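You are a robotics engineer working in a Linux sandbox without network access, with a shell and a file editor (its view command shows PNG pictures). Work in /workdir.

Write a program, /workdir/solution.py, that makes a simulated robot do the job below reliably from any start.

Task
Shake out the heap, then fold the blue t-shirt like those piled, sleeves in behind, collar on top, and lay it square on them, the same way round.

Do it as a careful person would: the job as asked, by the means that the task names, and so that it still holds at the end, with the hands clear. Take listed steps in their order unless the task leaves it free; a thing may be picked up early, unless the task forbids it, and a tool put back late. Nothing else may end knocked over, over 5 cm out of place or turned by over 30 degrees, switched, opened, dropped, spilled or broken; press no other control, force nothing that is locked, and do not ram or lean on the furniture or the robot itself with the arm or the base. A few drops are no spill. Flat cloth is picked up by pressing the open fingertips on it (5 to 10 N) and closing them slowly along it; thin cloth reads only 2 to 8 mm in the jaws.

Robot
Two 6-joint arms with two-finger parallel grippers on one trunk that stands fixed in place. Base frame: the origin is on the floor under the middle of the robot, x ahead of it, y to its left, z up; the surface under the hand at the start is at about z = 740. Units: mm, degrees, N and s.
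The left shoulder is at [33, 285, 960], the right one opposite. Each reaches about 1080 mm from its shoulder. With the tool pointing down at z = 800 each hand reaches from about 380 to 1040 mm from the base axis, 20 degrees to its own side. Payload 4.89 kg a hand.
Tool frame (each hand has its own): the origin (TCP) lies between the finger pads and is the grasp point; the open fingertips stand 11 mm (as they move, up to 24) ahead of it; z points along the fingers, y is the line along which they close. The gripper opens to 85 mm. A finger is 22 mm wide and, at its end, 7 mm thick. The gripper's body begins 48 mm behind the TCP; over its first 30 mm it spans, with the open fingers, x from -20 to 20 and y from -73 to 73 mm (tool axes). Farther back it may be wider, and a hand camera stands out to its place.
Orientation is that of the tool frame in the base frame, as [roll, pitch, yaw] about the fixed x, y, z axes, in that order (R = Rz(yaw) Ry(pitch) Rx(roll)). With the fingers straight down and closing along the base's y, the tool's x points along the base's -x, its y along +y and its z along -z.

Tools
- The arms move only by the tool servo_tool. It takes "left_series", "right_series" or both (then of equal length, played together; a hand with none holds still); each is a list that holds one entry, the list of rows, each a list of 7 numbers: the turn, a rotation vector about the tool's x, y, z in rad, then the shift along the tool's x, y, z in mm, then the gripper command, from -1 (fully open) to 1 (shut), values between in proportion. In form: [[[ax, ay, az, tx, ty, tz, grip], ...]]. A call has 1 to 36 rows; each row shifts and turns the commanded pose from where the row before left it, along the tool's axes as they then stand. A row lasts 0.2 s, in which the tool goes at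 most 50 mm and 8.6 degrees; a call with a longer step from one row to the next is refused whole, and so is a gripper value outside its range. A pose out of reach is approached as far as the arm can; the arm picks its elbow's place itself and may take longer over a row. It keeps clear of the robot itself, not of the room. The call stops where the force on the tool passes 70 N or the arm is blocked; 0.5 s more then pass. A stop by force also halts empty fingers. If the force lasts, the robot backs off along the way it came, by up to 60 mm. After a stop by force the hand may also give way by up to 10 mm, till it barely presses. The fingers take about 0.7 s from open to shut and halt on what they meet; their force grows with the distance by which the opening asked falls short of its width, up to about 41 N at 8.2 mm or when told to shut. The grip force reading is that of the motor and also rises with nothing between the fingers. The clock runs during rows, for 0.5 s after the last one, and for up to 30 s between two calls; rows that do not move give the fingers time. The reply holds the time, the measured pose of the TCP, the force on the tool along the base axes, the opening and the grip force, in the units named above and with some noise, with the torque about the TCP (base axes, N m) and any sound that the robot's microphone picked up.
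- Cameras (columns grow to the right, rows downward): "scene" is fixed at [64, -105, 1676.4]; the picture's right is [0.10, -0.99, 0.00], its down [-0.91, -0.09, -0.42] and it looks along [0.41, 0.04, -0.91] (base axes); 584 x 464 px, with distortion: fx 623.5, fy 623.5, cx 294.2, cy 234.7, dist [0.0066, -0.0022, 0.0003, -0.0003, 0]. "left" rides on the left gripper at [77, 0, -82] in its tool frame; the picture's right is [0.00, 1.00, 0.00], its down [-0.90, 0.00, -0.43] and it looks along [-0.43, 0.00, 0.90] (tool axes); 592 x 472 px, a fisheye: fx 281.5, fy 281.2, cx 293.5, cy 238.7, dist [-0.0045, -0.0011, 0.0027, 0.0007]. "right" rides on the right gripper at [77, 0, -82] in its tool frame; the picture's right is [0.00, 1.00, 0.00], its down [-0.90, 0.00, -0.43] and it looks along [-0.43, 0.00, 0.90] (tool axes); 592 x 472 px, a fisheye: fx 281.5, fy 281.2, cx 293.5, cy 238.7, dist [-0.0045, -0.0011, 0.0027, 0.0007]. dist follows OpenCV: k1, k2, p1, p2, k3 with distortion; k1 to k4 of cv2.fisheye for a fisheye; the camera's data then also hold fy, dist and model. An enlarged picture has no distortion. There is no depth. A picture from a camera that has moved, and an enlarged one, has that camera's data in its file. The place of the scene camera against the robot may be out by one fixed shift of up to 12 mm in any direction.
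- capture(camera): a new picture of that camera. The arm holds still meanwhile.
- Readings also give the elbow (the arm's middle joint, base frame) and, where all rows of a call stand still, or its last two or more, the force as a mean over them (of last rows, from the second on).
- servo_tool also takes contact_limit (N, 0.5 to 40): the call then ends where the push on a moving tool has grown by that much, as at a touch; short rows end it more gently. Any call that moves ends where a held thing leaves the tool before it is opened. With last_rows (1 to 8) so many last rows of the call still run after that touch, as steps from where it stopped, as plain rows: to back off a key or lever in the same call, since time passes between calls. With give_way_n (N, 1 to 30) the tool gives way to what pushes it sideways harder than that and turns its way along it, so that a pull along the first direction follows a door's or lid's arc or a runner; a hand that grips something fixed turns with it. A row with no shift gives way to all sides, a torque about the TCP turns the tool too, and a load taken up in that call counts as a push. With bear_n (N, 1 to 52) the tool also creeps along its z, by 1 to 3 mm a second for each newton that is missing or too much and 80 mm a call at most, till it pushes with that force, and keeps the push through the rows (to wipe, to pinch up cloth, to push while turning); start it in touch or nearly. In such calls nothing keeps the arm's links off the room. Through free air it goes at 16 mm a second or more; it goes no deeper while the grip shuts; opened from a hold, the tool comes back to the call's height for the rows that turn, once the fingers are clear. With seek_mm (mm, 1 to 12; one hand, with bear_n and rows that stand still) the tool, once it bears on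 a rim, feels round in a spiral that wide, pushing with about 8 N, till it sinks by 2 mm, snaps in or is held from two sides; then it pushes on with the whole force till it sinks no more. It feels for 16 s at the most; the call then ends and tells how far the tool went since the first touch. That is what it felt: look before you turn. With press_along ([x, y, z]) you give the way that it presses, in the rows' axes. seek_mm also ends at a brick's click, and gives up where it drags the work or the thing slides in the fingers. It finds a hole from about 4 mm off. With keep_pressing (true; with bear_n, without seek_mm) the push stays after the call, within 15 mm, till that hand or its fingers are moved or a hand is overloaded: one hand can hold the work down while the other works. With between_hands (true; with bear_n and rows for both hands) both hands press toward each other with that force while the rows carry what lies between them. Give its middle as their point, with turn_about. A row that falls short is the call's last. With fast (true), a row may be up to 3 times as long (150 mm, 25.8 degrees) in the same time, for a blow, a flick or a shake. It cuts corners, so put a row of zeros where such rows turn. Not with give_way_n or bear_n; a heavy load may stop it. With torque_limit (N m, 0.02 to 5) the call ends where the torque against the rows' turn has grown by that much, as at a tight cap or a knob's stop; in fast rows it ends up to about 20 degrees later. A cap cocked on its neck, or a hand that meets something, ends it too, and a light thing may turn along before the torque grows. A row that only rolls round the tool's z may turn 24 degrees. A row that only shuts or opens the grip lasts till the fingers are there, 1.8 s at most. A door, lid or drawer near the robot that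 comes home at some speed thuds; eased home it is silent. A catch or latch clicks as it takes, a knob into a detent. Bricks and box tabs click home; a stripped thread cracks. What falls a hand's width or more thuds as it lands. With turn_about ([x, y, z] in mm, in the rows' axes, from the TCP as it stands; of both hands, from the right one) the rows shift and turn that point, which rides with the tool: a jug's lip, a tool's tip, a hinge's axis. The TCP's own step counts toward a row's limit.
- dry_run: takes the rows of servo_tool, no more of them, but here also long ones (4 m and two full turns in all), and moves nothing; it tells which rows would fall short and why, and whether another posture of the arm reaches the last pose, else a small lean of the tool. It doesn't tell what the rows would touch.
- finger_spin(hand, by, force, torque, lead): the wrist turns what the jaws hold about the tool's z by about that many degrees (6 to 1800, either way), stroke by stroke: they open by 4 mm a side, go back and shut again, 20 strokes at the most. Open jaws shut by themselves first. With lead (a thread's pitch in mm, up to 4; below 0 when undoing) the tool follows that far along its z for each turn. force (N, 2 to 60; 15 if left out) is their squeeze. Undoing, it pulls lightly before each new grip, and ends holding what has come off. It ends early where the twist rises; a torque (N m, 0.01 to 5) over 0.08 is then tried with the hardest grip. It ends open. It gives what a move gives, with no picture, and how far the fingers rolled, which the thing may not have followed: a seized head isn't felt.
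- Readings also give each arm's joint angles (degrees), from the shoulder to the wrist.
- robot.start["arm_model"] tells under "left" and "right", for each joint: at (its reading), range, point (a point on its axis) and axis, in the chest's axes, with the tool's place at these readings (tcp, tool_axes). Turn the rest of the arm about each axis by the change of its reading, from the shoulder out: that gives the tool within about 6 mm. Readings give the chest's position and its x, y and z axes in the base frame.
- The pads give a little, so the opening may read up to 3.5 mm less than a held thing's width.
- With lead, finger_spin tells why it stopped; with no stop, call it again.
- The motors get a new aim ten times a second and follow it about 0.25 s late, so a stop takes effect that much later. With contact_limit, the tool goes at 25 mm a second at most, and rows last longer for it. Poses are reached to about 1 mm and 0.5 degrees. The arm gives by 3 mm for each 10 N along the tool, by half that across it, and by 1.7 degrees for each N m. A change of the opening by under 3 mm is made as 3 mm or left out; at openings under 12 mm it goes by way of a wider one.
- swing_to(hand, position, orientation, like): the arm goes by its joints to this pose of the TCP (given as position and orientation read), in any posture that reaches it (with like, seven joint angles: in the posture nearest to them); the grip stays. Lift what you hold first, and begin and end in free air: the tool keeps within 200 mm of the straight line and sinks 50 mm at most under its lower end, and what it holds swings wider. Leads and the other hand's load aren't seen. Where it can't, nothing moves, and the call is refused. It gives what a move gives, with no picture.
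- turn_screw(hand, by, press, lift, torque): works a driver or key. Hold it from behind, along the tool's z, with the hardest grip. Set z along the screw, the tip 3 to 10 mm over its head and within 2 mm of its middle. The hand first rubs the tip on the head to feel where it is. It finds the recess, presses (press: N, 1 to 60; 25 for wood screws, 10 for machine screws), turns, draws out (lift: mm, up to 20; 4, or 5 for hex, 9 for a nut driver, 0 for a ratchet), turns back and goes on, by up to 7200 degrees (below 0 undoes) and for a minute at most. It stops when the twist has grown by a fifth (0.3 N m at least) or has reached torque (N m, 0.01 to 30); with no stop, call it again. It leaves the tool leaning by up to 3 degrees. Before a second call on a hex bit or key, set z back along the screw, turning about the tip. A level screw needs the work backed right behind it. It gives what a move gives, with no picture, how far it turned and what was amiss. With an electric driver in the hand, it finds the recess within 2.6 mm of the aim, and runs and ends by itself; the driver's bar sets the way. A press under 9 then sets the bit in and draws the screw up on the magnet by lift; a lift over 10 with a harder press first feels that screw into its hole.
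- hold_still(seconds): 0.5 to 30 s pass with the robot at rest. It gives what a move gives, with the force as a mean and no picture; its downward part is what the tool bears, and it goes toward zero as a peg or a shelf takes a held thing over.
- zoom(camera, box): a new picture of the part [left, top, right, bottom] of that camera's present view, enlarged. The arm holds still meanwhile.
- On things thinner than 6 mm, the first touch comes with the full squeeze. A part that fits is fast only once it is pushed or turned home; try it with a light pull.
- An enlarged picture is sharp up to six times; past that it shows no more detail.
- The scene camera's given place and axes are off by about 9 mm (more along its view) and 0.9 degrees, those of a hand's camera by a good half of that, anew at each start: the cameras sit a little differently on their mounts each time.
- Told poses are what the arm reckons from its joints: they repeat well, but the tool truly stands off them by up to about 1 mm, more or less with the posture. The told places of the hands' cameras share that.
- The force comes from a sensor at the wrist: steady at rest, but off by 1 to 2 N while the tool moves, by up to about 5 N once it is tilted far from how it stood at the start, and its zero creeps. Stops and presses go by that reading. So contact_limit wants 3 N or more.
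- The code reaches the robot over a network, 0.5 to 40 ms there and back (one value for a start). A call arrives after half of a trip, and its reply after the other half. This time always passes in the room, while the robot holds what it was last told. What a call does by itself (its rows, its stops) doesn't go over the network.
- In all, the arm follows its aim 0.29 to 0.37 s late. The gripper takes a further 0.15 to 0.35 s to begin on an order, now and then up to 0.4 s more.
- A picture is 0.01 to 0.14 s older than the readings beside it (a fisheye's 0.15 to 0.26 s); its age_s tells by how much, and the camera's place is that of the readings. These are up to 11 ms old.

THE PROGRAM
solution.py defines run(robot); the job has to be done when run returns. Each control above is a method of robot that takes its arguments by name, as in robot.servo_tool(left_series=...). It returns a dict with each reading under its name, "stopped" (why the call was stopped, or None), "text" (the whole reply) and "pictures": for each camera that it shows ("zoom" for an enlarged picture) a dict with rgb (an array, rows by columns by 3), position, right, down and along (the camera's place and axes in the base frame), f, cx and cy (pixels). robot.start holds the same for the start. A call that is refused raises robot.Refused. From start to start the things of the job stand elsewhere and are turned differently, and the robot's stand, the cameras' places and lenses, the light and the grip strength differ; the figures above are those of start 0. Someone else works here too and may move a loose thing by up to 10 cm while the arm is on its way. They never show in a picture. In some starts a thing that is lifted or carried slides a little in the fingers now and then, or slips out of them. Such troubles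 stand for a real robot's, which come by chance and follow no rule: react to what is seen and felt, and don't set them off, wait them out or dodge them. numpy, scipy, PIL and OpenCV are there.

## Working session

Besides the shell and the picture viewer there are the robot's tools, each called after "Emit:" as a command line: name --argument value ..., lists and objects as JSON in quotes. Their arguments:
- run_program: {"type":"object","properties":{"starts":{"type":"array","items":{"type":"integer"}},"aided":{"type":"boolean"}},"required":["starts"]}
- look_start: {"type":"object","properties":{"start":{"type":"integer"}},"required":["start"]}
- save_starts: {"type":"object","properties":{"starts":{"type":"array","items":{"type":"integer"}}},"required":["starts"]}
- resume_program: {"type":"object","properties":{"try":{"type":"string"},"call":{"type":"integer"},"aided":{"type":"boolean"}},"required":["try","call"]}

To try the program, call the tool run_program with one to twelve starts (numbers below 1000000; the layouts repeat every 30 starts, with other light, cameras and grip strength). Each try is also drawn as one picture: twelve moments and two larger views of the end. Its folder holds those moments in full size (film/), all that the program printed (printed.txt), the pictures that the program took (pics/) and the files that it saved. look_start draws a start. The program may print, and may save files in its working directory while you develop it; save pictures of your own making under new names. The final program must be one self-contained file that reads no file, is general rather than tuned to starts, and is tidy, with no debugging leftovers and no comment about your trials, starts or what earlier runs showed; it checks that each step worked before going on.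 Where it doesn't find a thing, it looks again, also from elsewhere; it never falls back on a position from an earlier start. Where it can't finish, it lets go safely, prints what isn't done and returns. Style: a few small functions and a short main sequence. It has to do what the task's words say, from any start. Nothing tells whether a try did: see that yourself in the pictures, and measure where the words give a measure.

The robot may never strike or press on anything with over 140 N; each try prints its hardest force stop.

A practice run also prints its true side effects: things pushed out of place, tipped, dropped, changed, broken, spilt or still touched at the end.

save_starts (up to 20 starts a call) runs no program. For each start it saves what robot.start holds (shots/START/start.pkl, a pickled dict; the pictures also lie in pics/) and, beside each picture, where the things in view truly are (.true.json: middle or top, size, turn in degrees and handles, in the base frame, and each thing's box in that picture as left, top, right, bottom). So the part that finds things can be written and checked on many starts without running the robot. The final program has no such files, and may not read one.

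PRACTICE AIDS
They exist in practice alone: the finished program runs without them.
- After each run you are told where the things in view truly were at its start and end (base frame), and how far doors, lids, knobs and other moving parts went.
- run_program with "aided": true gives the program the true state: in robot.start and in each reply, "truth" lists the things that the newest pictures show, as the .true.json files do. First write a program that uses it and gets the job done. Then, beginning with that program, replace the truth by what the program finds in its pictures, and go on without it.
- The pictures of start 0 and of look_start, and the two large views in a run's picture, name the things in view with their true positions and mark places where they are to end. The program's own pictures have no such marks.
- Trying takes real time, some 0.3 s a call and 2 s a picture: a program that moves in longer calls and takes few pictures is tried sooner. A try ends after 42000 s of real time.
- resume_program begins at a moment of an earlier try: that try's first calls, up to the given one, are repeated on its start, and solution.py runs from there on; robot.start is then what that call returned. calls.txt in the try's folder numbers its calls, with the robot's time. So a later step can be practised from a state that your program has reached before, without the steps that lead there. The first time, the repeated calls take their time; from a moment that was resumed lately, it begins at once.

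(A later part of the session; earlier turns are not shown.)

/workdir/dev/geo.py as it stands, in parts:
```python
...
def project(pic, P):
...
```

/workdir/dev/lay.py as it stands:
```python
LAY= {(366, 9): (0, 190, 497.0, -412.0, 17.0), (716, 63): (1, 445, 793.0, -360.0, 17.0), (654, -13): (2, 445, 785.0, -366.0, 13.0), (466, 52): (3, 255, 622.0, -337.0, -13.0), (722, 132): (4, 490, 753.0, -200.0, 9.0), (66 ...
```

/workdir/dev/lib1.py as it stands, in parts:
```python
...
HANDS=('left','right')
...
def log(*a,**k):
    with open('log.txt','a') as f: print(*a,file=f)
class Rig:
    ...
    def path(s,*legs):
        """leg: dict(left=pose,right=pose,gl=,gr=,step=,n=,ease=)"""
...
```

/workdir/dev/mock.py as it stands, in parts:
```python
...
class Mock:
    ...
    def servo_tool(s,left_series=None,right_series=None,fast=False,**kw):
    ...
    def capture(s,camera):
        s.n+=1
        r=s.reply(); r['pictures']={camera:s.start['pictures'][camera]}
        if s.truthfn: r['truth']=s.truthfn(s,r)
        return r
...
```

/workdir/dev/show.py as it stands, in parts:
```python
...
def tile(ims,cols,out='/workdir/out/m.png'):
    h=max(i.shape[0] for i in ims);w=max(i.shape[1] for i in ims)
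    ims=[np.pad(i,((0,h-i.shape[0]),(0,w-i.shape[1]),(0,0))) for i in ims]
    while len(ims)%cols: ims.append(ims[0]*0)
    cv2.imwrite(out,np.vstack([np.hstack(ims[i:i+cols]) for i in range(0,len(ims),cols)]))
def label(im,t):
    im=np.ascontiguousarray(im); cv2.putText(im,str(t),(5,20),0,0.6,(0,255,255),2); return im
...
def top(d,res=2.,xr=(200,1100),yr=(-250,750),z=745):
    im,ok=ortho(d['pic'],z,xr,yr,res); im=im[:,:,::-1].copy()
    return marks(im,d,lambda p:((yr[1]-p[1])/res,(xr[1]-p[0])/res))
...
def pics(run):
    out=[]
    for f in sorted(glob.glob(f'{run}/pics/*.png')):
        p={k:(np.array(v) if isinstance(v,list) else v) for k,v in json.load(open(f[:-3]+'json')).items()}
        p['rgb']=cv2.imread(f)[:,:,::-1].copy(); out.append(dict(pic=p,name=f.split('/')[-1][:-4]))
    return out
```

View /workdir/out/m.png

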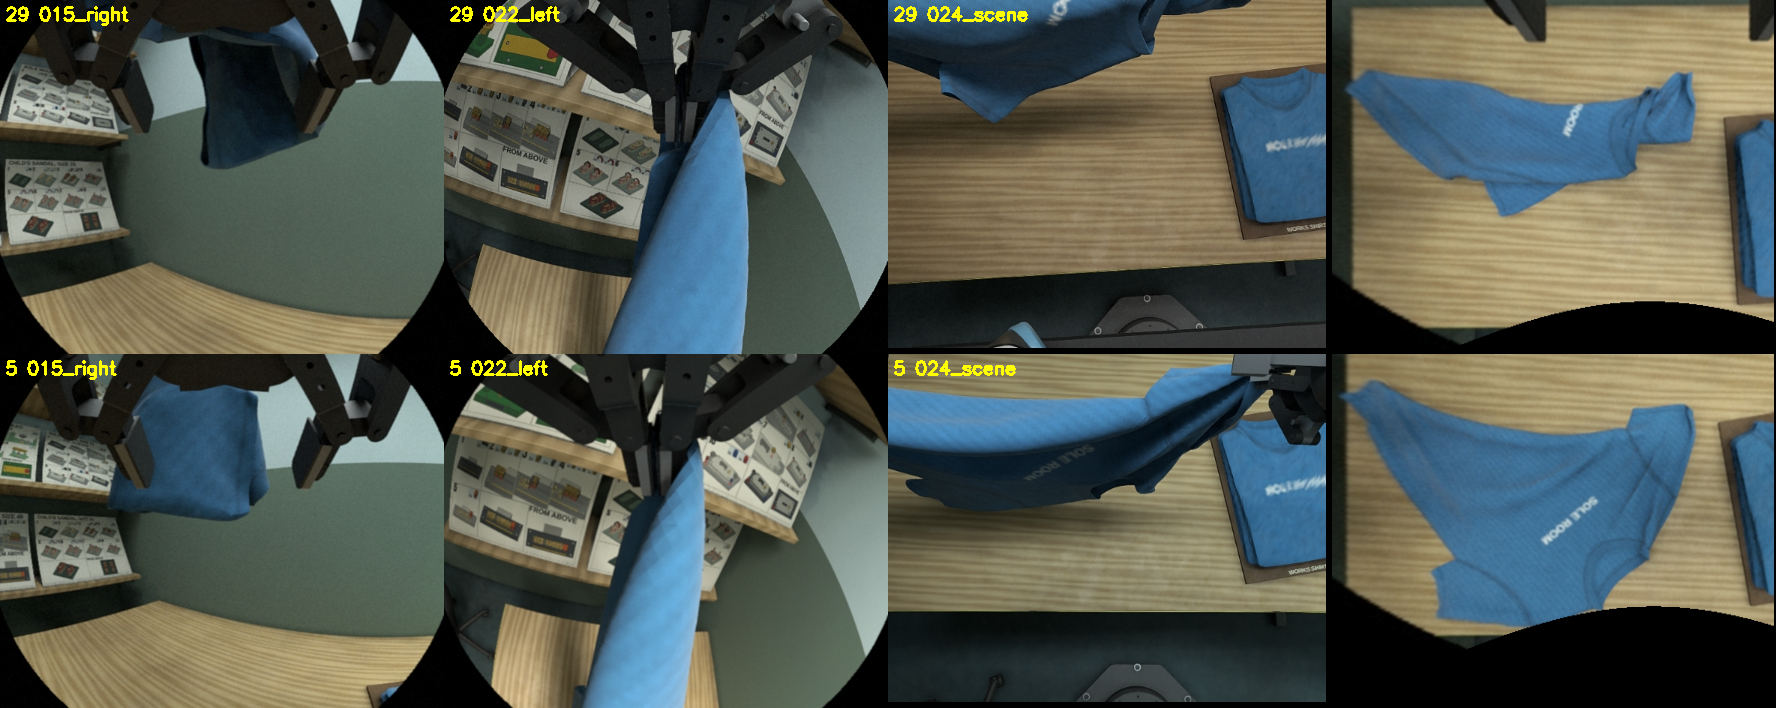

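```bash
cd /workdir; python3 - <<'E'
import sys,glob,pickle; sys.path.insert(0,'dev')
from show import *
from lay import LAY
L={v[0]:(k,v) for k,v in LAY.items()}
def samp(p,pts):
    u,v,ok=project(p,np.array(pts,float)); im=cv2.blur(p['rgb'],(3,3)).astype(float)+2
    c=im[v[ok].astype(int),u[ok].astype(int)]
    if not len(c): return [np.nan]*3
    c=np.median(c,0); return [np.log(c[2]/c[0]),np.log(c[2]/c[1]),c.max()]
rows=[]
for s in range(30):
    r=glob.glob(f'runs/00[789]_start{s}')[0]; (hx,hy),(_,near,px,py,pa)=L[s]
    D=[d for d in pics(r) if d['name'][:3]!='000']
    for d in D[:2]:
        p=d['pic']; g=[(a,b) for a in(-40,0,40) for b in(-40,0,40)]
        rows.append(samp(p,[(hx+a,hy+b,850) for a,b in g])+samp(p,[(near+400+a,py+550+b,740) for a,b in g])+samp(p,[(near+720,py+550+b,800+a) for a,b in g])+samp(p,[(near-100+a,py+450+b,0) for a,b in g]))
rows=np.array(rows); np.set_printoptions(precision=2,suppress=True,linewidth=200)
print('cloth wood wall floor')
for q in(0,10,50,90,100): print(q,np.nanpercentile(rows,q,axis=0))
ims=[]
for s in (0,4,10,13,19,26):
    D=[d for d in pics(glob.glob(f'runs/00[789]_start{s}')[0]) if d['name'][:3]!='000' and 'right' in d['name']]
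    (hx,hy),(_,near,px,py,pa)=L[s]
    im=top(D[0],1.5,(px-260,px+260),(py-230,py+230),785)
    a=np.radians(pa); e=np.array([np.cos(a),np.sin(a)]); n=np.array([-e[1],e[0]])
    q=np.array([e*186*i+n*143*j for i,j in((1,1),(1,-1),(-1,-1),(-1,1))])
    cv2.polylines(im,[np.c_[(230-q[:,1])/1.5,(260-q[:,0])/1.5].round().astype('i4')],True,(0,0,255),1)
    ims.append(label(im,s))
tile(ims,6)
E
```

```text
cloth wood wall floor
0 [  0.43   0.1  114.    -0.59  -0.4  134.    -0.21  -0.25  20.    -0.55  -0.36  51.  ]
10 [  0.64   0.21 135.8   -0.48  -0.34 148.9   -0.09  -0.19  73.2   -0.46  -0.32  84.9 ]
50 [  0.78   0.27 154.5   -0.41  -0.29 169.5   -0.01  -0.15  88.    -0.37  -0.27 167.  ]
90 [  0.89   0.32 176.1   -0.32  -0.24 193.2    0.08  -0.08 102.     0.26   0.05 197.  ]
100 [  0.94   0.35 217.    -0.27  -0.21 230.     0.21   0.06 116.     0.94   0.34 224.  ]
```

View /workdir/out/m.png

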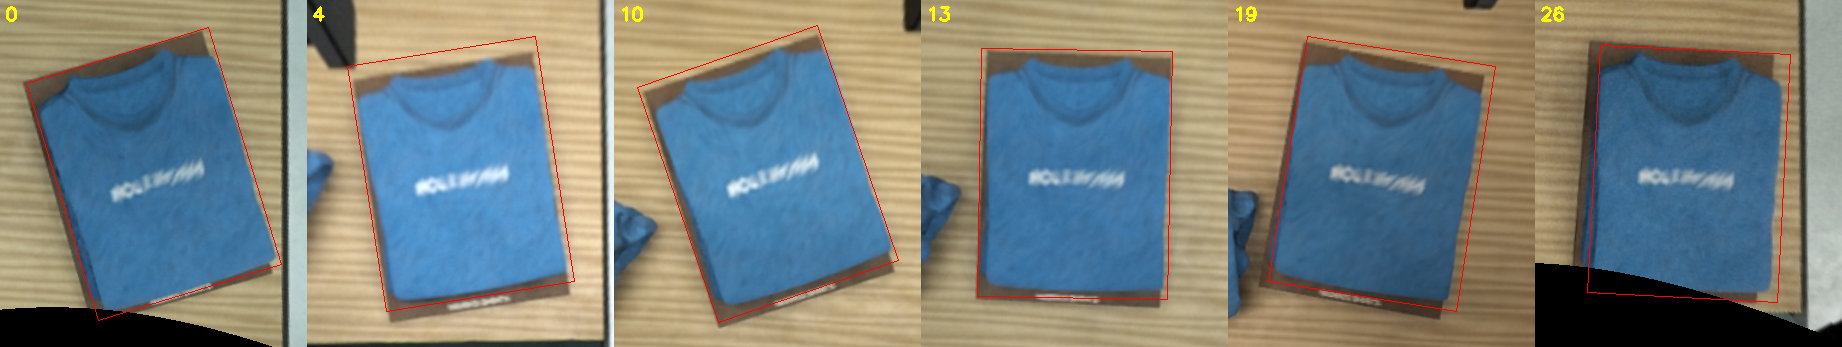

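```bash
cd /workdir; cat > dev/p1_arms.py <<'E'
"""Shake out the t-shirt, fold it like those on the pile and lay it on them."""
import cv2
import numpy as np
from scipy.spatial import cKDTree
from scipy.spatial.transform import Rotation

TABLE = 740.0
LEFT, RIGHT = HANDS = ("left", "right")
SIDE = {LEFT: 1, RIGHT: -1}
ARM_BASE = {LEFT: np.array([60.0, 420.0, 960.0]), RIGHT: np.array([60.0, -420.0, 960.0])}
TIP = 24.0          # shut fingertips ahead of the TCP
OPEN = 85.0
BITE = 40.0         # opening with which flat cloth is pinched


class Trouble(Exception):
    """A step did not work; the hands let go and the shirt is looked at anew."""


def unit(degrees):
    a = np.radians(degrees)
    return np.array([np.cos(a), np.sin(a)])


def bearing(v):
    return np.degrees(np.arctan2(v[1], v[0]))


def across(v):
    """v turned a quarter to the left."""
    return np.stack([-v[..., 1], v[..., 0]], -1)


# ---------------------------------------------------------------- the arms
# A pose is [x, y, z of the shut fingertips, yaw, lean towards x, lean towards y].

def attitude(p):
    lean = Rotation.from_rotvec([p[5], -p[4], 0], degrees=True)
    return lean * Rotation.from_euler("ZY", [p[3], 180], degrees=True)


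def heading(hand, xy):
    """Bearing of the plane in which the arm reaches for xy."""
    d = np.asarray(xy)[:2] - ARM_BASE[hand][:2]
    return bearing(d) + SIDE[hand] * np.degrees(np.arcsin(min(1, 134 / np.hypot(*d))))


def extension(hand, tip, way, leans):
    """Distance from shoulder to wrist for each lean of the fingers towards `way`."""
    a = np.radians(leans)[:, None]
    along = np.sin(a) * np.r_[way, 0] - np.cos(a) * [0, 0, 1]
    w = tip - (242 + TIP) * along - ARM_BASE[hand]
    r = np.maximum(np.hypot(w[:, 0], w[:, 1]), 135)
    plane = np.arctan2(w[:, 1], w[:, 0]) + SIDE[hand] * np.arcsin(134 / r)
    pitch = np.arctan2(along[:, 0] * np.cos(plane) + along[:, 1] * np.sin(plane), -along[:, 2])
    return np.hypot(np.sqrt(r * r - 134 ** 2) - 100 * np.cos(pitch), w[:, 2] - 100 * np.sin(pitch))


def pose(hand, xy, z, yaw, level=False):
    """Fingers down, leaning no more than reach asks; `level` keeps both tips equally high."""
    tip = np.array([xy[0], xy[1], z], float)
    plane = heading(hand, tip)
    yaw = np.clip(yaw, plane - 160, plane + 160)
    way = unit(yaw if level else plane)
    leans = np.arange(-34.0, 35) if level else np.arange(-30.0, 100)
    ext = extension(hand, tip, way, leans)
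    strain = np.maximum(ext - 785, 0) + np.maximum(270 - ext, 0)
    return np.r_[tip, yaw, way * leans[np.argmin(strain + 0.3 * np.abs(leans))]]


def farthest(hand, y, radius):
    """The greatest x at this y within `radius` of the arm's base."""
    base = ARM_BASE[hand]
    return base[0] + np.sqrt(max(radius ** 2 - (y - base[1]) ** 2, 0))


class Arms:
    def __init__(self, robot):
        self.robot, self.reading = robot, robot.start
        self.opening = {h: OPEN if self.width(h) > 12 else 0.0 for h in HANDS}
        self.pose = {h: self.measured(h) for h in HANDS}

    def width(self, hand):
        return self.reading[hand + "_grip_width"]

    def holds(self, hand):
        return self.opening[hand] == 0 and self.width(hand) > 0.4

    def force(self, hand):
        return np.array(self.reading[hand + "_force"], float)

    def tool(self, hand):
        turn = Rotation.from_euler("xyz", self.reading[hand + "_orientation"], degrees=True)
        return np.array(self.reading[hand + "_position"], float), turn

    def measured(self, hand):
        tcp, turn = self.tool(hand)
        along = turn.apply([0, 0, 1])
        lean = unit(bearing(along)) * np.degrees(np.arccos(np.clip(-along[2], -1, 1)))
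        upright = Rotation.from_rotvec([-lean[1], lean[0], 0], degrees=True) * turn
        plane = heading(hand, tcp)
        yaw = plane + (bearing(upright.apply([-1, 0, 0])) - plane + 180) % 360 - 180
        return np.r_[tcp + TIP * along, yaw, lean]

    def rows(self, hand, track):
        at, turn = self.tool(hand)
        last, rows = self.pose[hand], []
        for p, opening in track:
            step = np.zeros(6)
            if not np.array_equal(p, last):
                aim = attitude(p)
                tcp = p[:3] - aim.apply([0, 0, TIP])
                step = np.r_[(turn.inv() * aim).as_rotvec(), turn.inv().apply(tcp - at)]
                at, turn, last = tcp, aim, p
            rows.append([*step.tolist(), float(1 - 2 * opening / OPEN)])
        return rows

    def go(self, *legs, **options):
        """Each leg is a dict: a pose for left and right, `grip` ({hand: opening}), `step` (mm a row)."""
        now, opening = dict(self.pose), dict(self.opening)
        hands = [h for h in HANDS if any(h in leg or h in leg.get("grip", ()) for leg in legs)]
        tracks = {h: [] for h in hands}
        for leg in legs:
            opening.update(leg.get("grip", {}))
            gap = {h: leg.get(h, now[h]) - now[h] for h in hands}
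            n = max(max(np.linalg.norm(g[:3]) / leg.get("step", 90), np.linalg.norm(g[3:]) / 18)
                    for g in gap.values())
            n = max(1, int(np.ceil(n - 0.1)))
            for h in hands:
                tracks[h] += [(now[h] + gap[h] * (k / n), opening[h]) for k in range(1, n + 1)]
                now[h] = tracks[h][-1][0]
        for first in range(0, len(tracks[hands[0]]), 36):
            self.play({h: t[first:first + 36] for h, t in tracks.items()}, options or {"fast": True})

    def play(self, tracks, options):
        series = {h + "_series": [self.rows(h, t)] for h, t in tracks.items()}
        try:
            self.reading = self.robot.servo_tool(**series, **options)
        except self.robot.Refused as why:
            self.pose = {h: self.measured(h) for h in HANDS}
            raise Trouble(f"a move was refused: {why}")
        stopped = self.reading["stopped"]
        for h, track in tracks.items():
            self.pose[h], self.opening[h] = track[-1]
            if stopped or np.linalg.norm((self.measured(h) - self.pose[h])[:3]) > 4:
                self.pose[h] = self.measured(h)
            if stopped:
                self.opening[h] = min(self.width(h), OPEN) if self.width(h) > 12 else 0.0
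        if stopped:
            raise Trouble(stopped)

    def picture(self, camera):
        return self.robot.capture(camera=camera)["pictures"][camera]

E
cat > dev/p2_see.py <<'E'

# ---------------------------------------------------------------- seeing

CELL = 2.0
GRID = np.stack(np.meshgrid(np.arange(100, 1300, CELL), np.arange(-860, 940, CELL), indexing="ij"), -1)

# Half of the flat shirt's outline: mm to the side of its middle, mm down from the collar.
COLLAR, SHOULDER, ARMPIT, HEM = (78, -4), (204, 63), (234, 284), (228, 690)
UPPER = [(-78, -4), (0, 6), COLLAR, SHOULDER, (339, 215), (281, 301), ARMPIT, (232, 420)]
CORNER = [(230, 550), HEM, (90, 690)]


def project(pic, points):
    """Pixel of each point in a hand's fisheye picture, and whether it lies in view."""
    d = points - np.asarray(pic["position"])
    x, y, z = d @ np.asarray(pic["right"]), d @ np.asarray(pic["down"]), d @ np.asarray(pic["along"])
    r = np.hypot(x, y) + 1e-9
    angle = np.arctan2(r, z)
    scale = angle * np.polyval([*pic["dist"][::-1], 1], angle ** 2) / r
    u, v = pic["cx"] + pic["f"] * x * scale, pic["cy"] + pic["fy"] * y * scale
    rows, columns = pic["rgb"].shape[:2]
    return u, v, (angle < 1.0) & (u > 1) & (v > 1) & (u < columns - 2) & (v < rows - 2)


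def blueness(pic):
    """log(blue / red), balanced on the wood; nan on the dark fingers."""
    rgb = cv2.GaussianBlur(np.asarray(pic["rgb"], np.float32), (0, 0), 0.7) + 3
    blue, bright = np.log(rgb[..., 2] / rgb[..., 0]), rgb.max(2)
    wood = (blue < -0.2) & (bright > 90)
    if wood.sum() > 3000:
        blue -= np.median(blue[wood]) + 0.41
    dark = (bright < 0.3 * np.percentile(bright, 90)) & (blue < 0.55)
    blue[cv2.dilate(cv2.morphologyEx(dark.astype("u1"), cv2.MORPH_OPEN, disc(4)), disc(4)) > 0] = np.nan
    return blue


def disc(mm):
    return cv2.getStructuringElement(cv2.MORPH_ELLIPSE, (2 * int(mm / CELL) + 1,) * 2)


def plan(pics, z):
    """Blueness of the plane at height z on GRID, from the picture that sees each place best."""
    points = np.dstack([GRID[::4, ::4], np.full(GRID[::4, ::4].shape[:2], z)])
    fine = [(np.indices(GRID.shape[:2])[k] / 4).astype("f4") for k in (1, 0)]
    total, weights = 0, 0
    for pic in pics:
        u, v, seen = project(pic, points)
        worth = seen * (np.linalg.norm(points - np.asarray(pic["position"]), axis=2) / 500) ** -16
        u, v, worth = (cv2.remap(a.astype("f4"), *fine, cv2.INTER_LINEAR) for a in (u, v, worth))
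        blue = cv2.remap(blueness(pic), u, v, cv2.INTER_LINEAR, borderValue=np.nan)
        worth[np.isnan(blue)] = 0
        total, weights = total + np.nan_to_num(blue) * worth, weights + worth
    return np.where(weights > 0, total / np.maximum(weights, 1e-30), np.nan)


def largest(mask):
    count, labels, stats, _ = cv2.connectedComponentsWithStats(mask.astype("u1"))
    return labels == 1 + np.argmax(stats[1:, cv2.CC_STAT_AREA]) if count > 1 else labels > 0


def filled(mask):
    outlines, _ = cv2.findContours(mask.astype("u1"), cv2.RETR_EXTERNAL, cv2.CHAIN_APPROX_NONE)
    return cv2.drawContours(np.zeros(mask.shape, "u1"), outlines, -1, 1, -1) > 0


def blue_parts(blue):
    core = cv2.morphologyEx((blue > 0.45).astype("u1"), cv2.MORPH_OPEN, disc(4))
    return (cv2.dilate(core, disc(4)) > 0) & (blue > 0.12)


def rim(mask, blue):
    """Points and outward normals of the mask's outline where it borders on wood."""
    outlines, _ = cv2.findContours(mask.astype("u1"), cv2.RETR_EXTERNAL, cv2.CHAIN_APPROX_NONE)
    j, i = np.vstack([o[::2, 0] for o in outlines]).T
    slope = np.stack([g[i, j] for g in np.gradient(cv2.GaussianBlur(mask.astype("f4"), (0, 0), 2.5))], -1)
    normals = -slope / (np.linalg.norm(slope, axis=1, keepdims=True) + 1e-9)
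    points = GRID[i, j] + normals * CELL / 2
    real = at(blue, points + 7 * normals) < -0.1
    return points[real], normals[real]


def at(chart, points):
    cells = np.clip(np.round((points - GRID[0, 0]) / CELL).astype(int), 0, np.array(chart.shape) - 1)
    return chart[cells[..., 0], cells[..., 1]]


def turned(points, degrees):
    c, s = unit(degrees)
    return np.asarray(points, float) @ np.array([[c, s], [-s, c]])


def pattern(corners, side=1):
    """Points and outward normals along a line of corners, in a frame whose x points to the collar."""
    corners = np.array([(-down, side * out) for out, down in corners], float)
    points, normals = [], []
    for a, b in zip(corners, corners[1:]):
        length = np.linalg.norm(b - a)
        n = int(np.ceil(length / 12))
        points += [a + (b - a) * (k + 0.5) / n for k in range(n)]
        normals += [-side * across((b - a) / length)] * n
    return np.array(points), np.array(normals)


class Match:
    """Where a pattern lies best on an outline: its origin, the bearing of its x and the share that fits."""

    def __init__(self, edge, shape, angles, about=None):
        points, normals = edge
        middle = shape[0].mean(0)
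        best = (-1, 0, np.zeros(2))
        for angle in angles:
            own = turned(shape[0] - middle, angle)
            i, j = np.nonzero(normals[::2] @ turned(shape[1], angle).T > 0.93)
            votes = points[::2][i] - own[j]
            if about is not None:
                votes = votes[np.linalg.norm(votes - about, axis=1) < 110]
            box = np.histogram2d(*votes.T, bins=(120, 180), range=((100, 1300), (-860, 940)))[0]
            box = cv2.GaussianBlur(box, (3, 3), 0.8)
            k = np.unravel_index(np.argmax(box), box.shape)
            if box[k] > best[0]:
                best = (box[k], angle, GRID[0, 0] + 10 * np.array(k) + 5)
        _, self.angle, centre = best
        tree = cKDTree(np.c_[points, 14 * normals]) if len(points) else None
        fits = np.zeros(len(shape[0]), bool)
        for limit in (25, 20, 16, 13, 11, 11, 11) if tree else ():
            own, facing = turned(shape[0] - middle, self.angle), turned(shape[1], self.angle)
            distance, k = tree.query(np.c_[centre + own, 14 * facing])
            fits = distance < limit
            lever = np.c_[facing, np.sum(across(own) * facing, 1) / 100][fits]
            off = np.sum((points[k] - centre - own) * facing, 1)[fits]
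            shift = np.linalg.solve(lever.T @ lever + 0.3 * np.eye(3), lever.T @ off)
            centre, self.angle = centre + shift[:2], self.angle + np.degrees(shift[2] / 100)
        self.origin, self.share, self.fits = centre - turned(middle, self.angle), fits.mean(), fits

    def place(self, out, down):
        return self.origin + turned([-down, out], self.angle)

E
cat > dev/t2.py <<'E'
import sys,glob,time; sys.path.insert(0,'/workdir/dev')
exec(open('/workdir/dev/p1_arms.py').read()+open('/workdir/dev/p2_see.py').read())
from show import pics,tile,label
def vis(blue):
    im=np.nan_to_num(np.clip((blue+.6)/1.5,0,1)*255).astype('u1'); im=np.dstack([im]*3); im[np.isnan(blue)]=(0,0,90); return im
def dots(im,P,c):
    for p in np.atleast_2d(P): cv2.circle(im,tuple(((p-GRID[0,0])/CELL).round().astype(int)[::-1].tolist()),2,c,-1)
if __name__=='__main__':
  ims=[]
  for s in (5,29,3):
    D={d['name']:d['pic'] for d in pics(f'/workdir/runs/006_start{s}')}
    t=time.process_time(); blue=plan([D['027_left'],D['028_right']],744); t1=time.process_time()
    m=filled(largest(blue_parts(blue))); e=rim(m,blue); im=vis(blue); dots(im,e[0],(0,120,0))
    for side,c in((1,(0,0,255)),(-1,(255,0,0))):
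        sh=pattern(UPPER,side); M=Match(e,sh,range(0,360,6)); dots(im,M.origin+turned(sh[0],M.angle),c); print(s,side,M.origin,M.angle,M.share)
    print(t1-t,time.process_time()-t1)
    ims.append(label(im[50:500,250:830][::-1,::-1],s))
  tile(ims,3)
E
python3 dev/t2.py
```

```text
5 1 [511.58163158 113.00819921] 208.08615898143393 0.5072463768115942
5 -1 [933.79683987 -50.0277963 ] 289.6543715498242 0.4782608695652174
0.10798835900000003 0.07621465099999991
29 1 [709.63160531 200.37830338] 308.24755331223855 0.4927536231884058
29 -1 [794.27793215 633.00029823] 29.609021325542983 0.42028985507246375
0.07202236299999987 0.05248537100000017
3 1 [520.51535483 129.27580949] 230.99384186792398 0.5362318840579711
3 -1 [398.01279361  61.78165389] 206.74924864108166 0.4782608695652174
0.06856594099999991 0.05273808899999999
```

View /workdir/out/m.png

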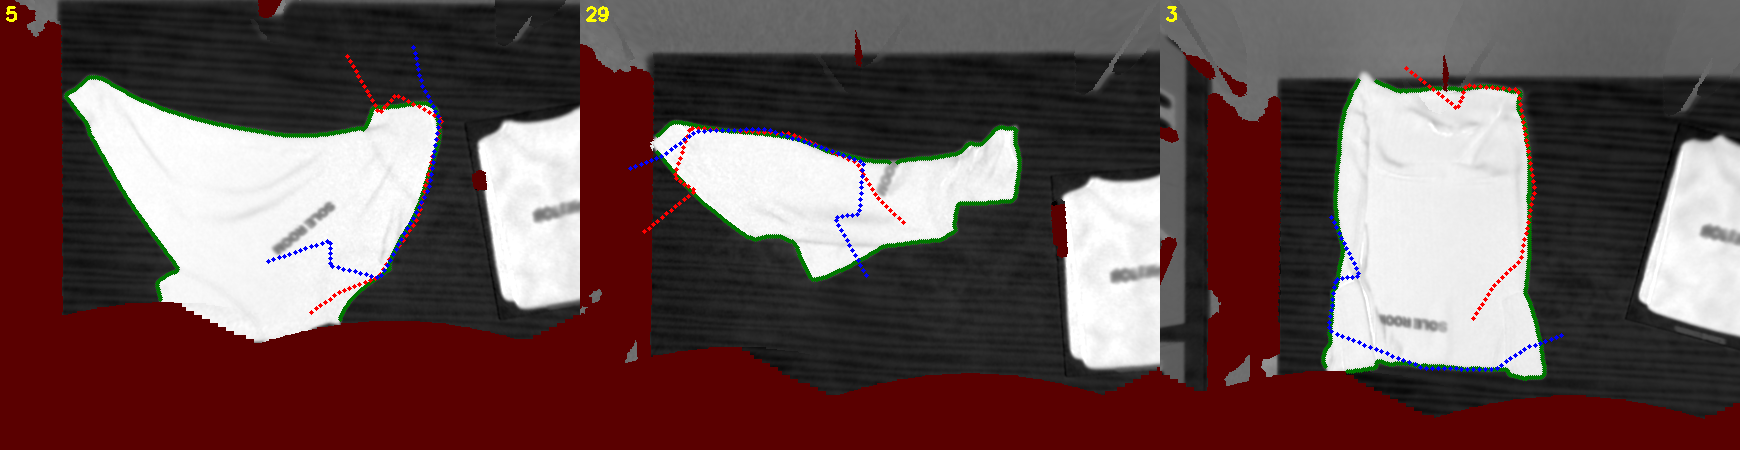

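```bash
cd /workdir; python3 - <<'E'
s=open('dev/p2_see.py').read()
i=s.index('class Match:')
s=s[:i]+'''class Match:
    """A pattern drawn onto an outline: its origin, the bearing of its x and the share of it that fits."""

    def __init__(self, edge, shape, centre, angle):
        points, normals = edge
        tree, middle = cKDTree(np.c_[points, 14 * normals]), shape[0].mean(0)
        for limit in (25, 20, 16, 13, 11, 11, 11):
            own, facing = turned(shape[0] - middle, angle), turned(shape[1], angle)
            distance, k = tree.query(np.c_[centre + own, 14 * facing])
            fits = distance < limit
            lever = np.c_[facing, np.sum(across(own) * facing, 1) / 100][fits]
            off = np.sum((points[k] - centre - own) * facing, 1)[fits]
            shift = np.linalg.solve(lever.T @ lever + 0.3 * np.eye(3), lever.T @ off)
            centre, angle = centre + shift[:2], angle + np.degrees(shift[2] / 100)
        self.origin, self.angle = centre - turned(middle, angle), angle
        self.share, self.misfit = fits.mean(), np.minimum(distance, 11).mean()

    def place(self, out, down):
        return self.origin + turned(np.stack([-np.asarray(down), out], -1), self.angle)


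def matches(edge, shape, angles, about=None, count=8):
    """The likeliest places of a pattern on an outline, found by votes."""
    points, normals = edge[0][::2], edge[1][::2]
    peaks = []
    for angle in angles if len(points) > 20 else ():
        i, j = np.nonzero(normals @ turned(shape[1], angle).T > 0.93)
        votes = points[i] - turned(shape[0] - shape[0].mean(0), angle)[j]
        if about is not None:
            votes = votes[np.linalg.norm(votes - about, axis=1) < 110]
        box = np.histogram2d(*votes.T, bins=(120, 180), range=((100, 1300), (-860, 940)))[0]
        box = cv2.GaussianBlur(box, (3, 3), 0.8)
        k = np.unravel_index(np.argmax(box), box.shape)
        peaks.append((-box[k], angle, GRID[0, 0] + 10 * np.array(k) + 5))
    return [Match(edge, shape, centre, angle) for _, angle, centre in sorted(peaks)[:count]]


class Pile:
    """The folded shirts: middle, bearing of the collar, size and height of the top."""

    def __init__(self, pics, top=TABLE + 45):
        blue = plan(pics, top - 6)
        mask = blue_parts(blue)
        if not mask.any():
            raise Trouble("the pile is not in view")
        edge, shape = rim(mask, blue), [np.vstack(a) for a in zip(pattern(FOLDED), pattern(FOLDED, -1))]
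        found = matches(edge, shape, range(0, 360, 4))
        found += [Match(edge, shape, m.origin + turned(shape[0].mean(0), m.angle), m.angle + 180) for m in found]
        best = min(found, key=lambda m: m.misfit, default=None)
        if best is None or best.share < 0.5:
            raise Trouble("the pile is not in view")
        self.angle, self.top, self.share = (best.angle + 180) % 360 - 180, top, best.share
        points, normals = turned(edge[0] - best.origin, -best.angle), turned(edge[1], -best.angle)

        def side(axis, sign, expected):
            own = points[(sign * normals[:, axis] > 0.8) & (np.abs(points[:, axis] - expected) < 15)
                         & (np.abs(points - [-FOLDED[-1][1] / 2, 0]) < 200).all(1), axis]
            return sign * np.percentile(sign * own, 85 if expected == 0 else 50) if len(own) > 10 else expected

        half, length = FOLDED[-2]
        collar, fold, left, right = side(0, 1, 0), side(0, -1, -length), side(1, 1, half), side(1, -1, -half)
        self.length, self.width = collar - fold, left - right
        self.centre = best.place((left + right) / 2, -(collar + fold) / 2)
        self.left = self.centre[1] + np.abs(unit(self.angle)[::-1]) @ [self.length, self.width] / 2

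    def covers(self, margin):
        own = np.abs(turned(GRID - self.centre, -self.angle))
        return (own[..., 0] < self.length / 2 + margin) & (own[..., 1] < self.width / 2 + margin)

'''
s=s.replace("CORNER = [(230, 550), HEM, (90, 690)]\n","CORNER = [(230, 550), HEM, (90, 690)]\nFOLDED = [(0, 8), (70, 0), (85, 14), (137, 22), (137, 352), (0, 352)]\n")
open('dev/p2_see.py','w').write(s)
E
cat > dev/t3.py <<'E'
from t2 import *
from lay import LAY
L={v[0]:v for v in LAY.values()}; R=[]
for s in range(30):
    D=[d['pic'] for d in pics(glob.glob(f'/workdir/runs/00[789]_start{s}')[0]) if d['name'][:3]!='000' and 'right' in d['name']]
    row=[]
    for p in D:
        try: q=Pile([p]); row+=[*turned(q.centre-L[s][2:4],-L[s][4]),q.angle-L[s][4],q.length,q.width,q.share*100]
        except Trouble: row+=[np.nan]*6
    R.append(row)
np.set_printoptions(precision=0,suppress=True,linewidth=200); R=np.array(R); print(R[::2]); np.set_printoptions(precision=1); print(np.nanmedian(R,0)); print(np.nanstd(R,0))
E
cd dev; time python3 t3.py
```

```text
[[ -6.  -0.  -0. 359. 284.  96.   1.  -4.   0. 353. 280.  68.  -2.  -3.  -0. 356. 280.  92.]
 [  0.   7.  -0. 354. 286.  99.   3.   8.  -0. 356. 283.  99.  -9.  11.  -0. 351. 280.  92.]
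 [ -7.   1.   1. 342. 272.  97.  -6.  -3.   1. 341. 270.  95. -10.   4.   1. 349. 269.  83.]
 [ -5.  -1.  -0. 354. 285.  99.  -3.   0.   0. 353. 280.  99.  -8.   1.   0. 351. 279.  96.]
 [ -6.  -1.  -1. 347. 278.  97.  -2.  -6.  -0. 348. 275.  98.  -5.  -2.   0. 345. 273.  98.]
 [ -1.  -6.  -0. 347. 278.  98.   1.  -5.  -0. 345. 274.  98.  -3.   7.   0. 346. 274.  92.]
 [ -8.  -7.   1. 355. 284.  99.  -9.  -6.   1. 356. 283. 100.  -2.  -4.   2. 355. 281.  97.]
 [-13.  -7.  -0. 348. 276.  92.  -9.  -6.   0. 348. 276.  91. -15.  -2.   1. 350. 276.  86.]
 [ -6.   6.   0. 352. 284.  98.  -5.   7.   1. 351. 280.  99. -16.   5.   1. 348. 279.  93.]
 [  5.   3.   0. 347. 279.  96.   7.  -2.   0. 353. 276.  72.   4.   6.   1. 345. 273.  92.]
 [ -4.  -4.  -1. 351. 283.  97.  -1.  -5.  -0. 349. 278.  98.   0.  -1.  -0. 349. 276.  98.]
 [ -2.   3.  -1. 350. 280.  97.   3.  -3.  -0. 353. 279.  95.  -2.   3.  -0. 348. 276.  98.]
 [ -3.   8.  -0. 354. 280.  86.   0.   6.  -1. 354. 277.  60.  -9.  -2.  -0. 351. 277.  83.]
 [ -0.   7.  -2. 354. 286.  71.   4.   5.  -2. 354. 283.  55.  -1.   7.  -2. 350. 274.  64.]
 [  4.   7.  -0. 347. 278.  96.   4.   6.  -1. 352. 274.  77.  -5.   9.   0. 345. 271.  96.]]
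[ -5.4   0.9  -0.5 351.7 280.3  97.2  -0.1  -1.9  -0.3 353.  278.3  95.3  -5.5   1.4  -0.2 350.2 276.5  97.2]
[ 4.3  5.7  0.6  4.1  4.   5.6  4.   4.8  0.8  3.7  4.1 14.3  4.7  4.5  0.8  3.8  3.7  8.2]
real	0m12.634s
user	0m12.654s
sys	0m0.696s
```

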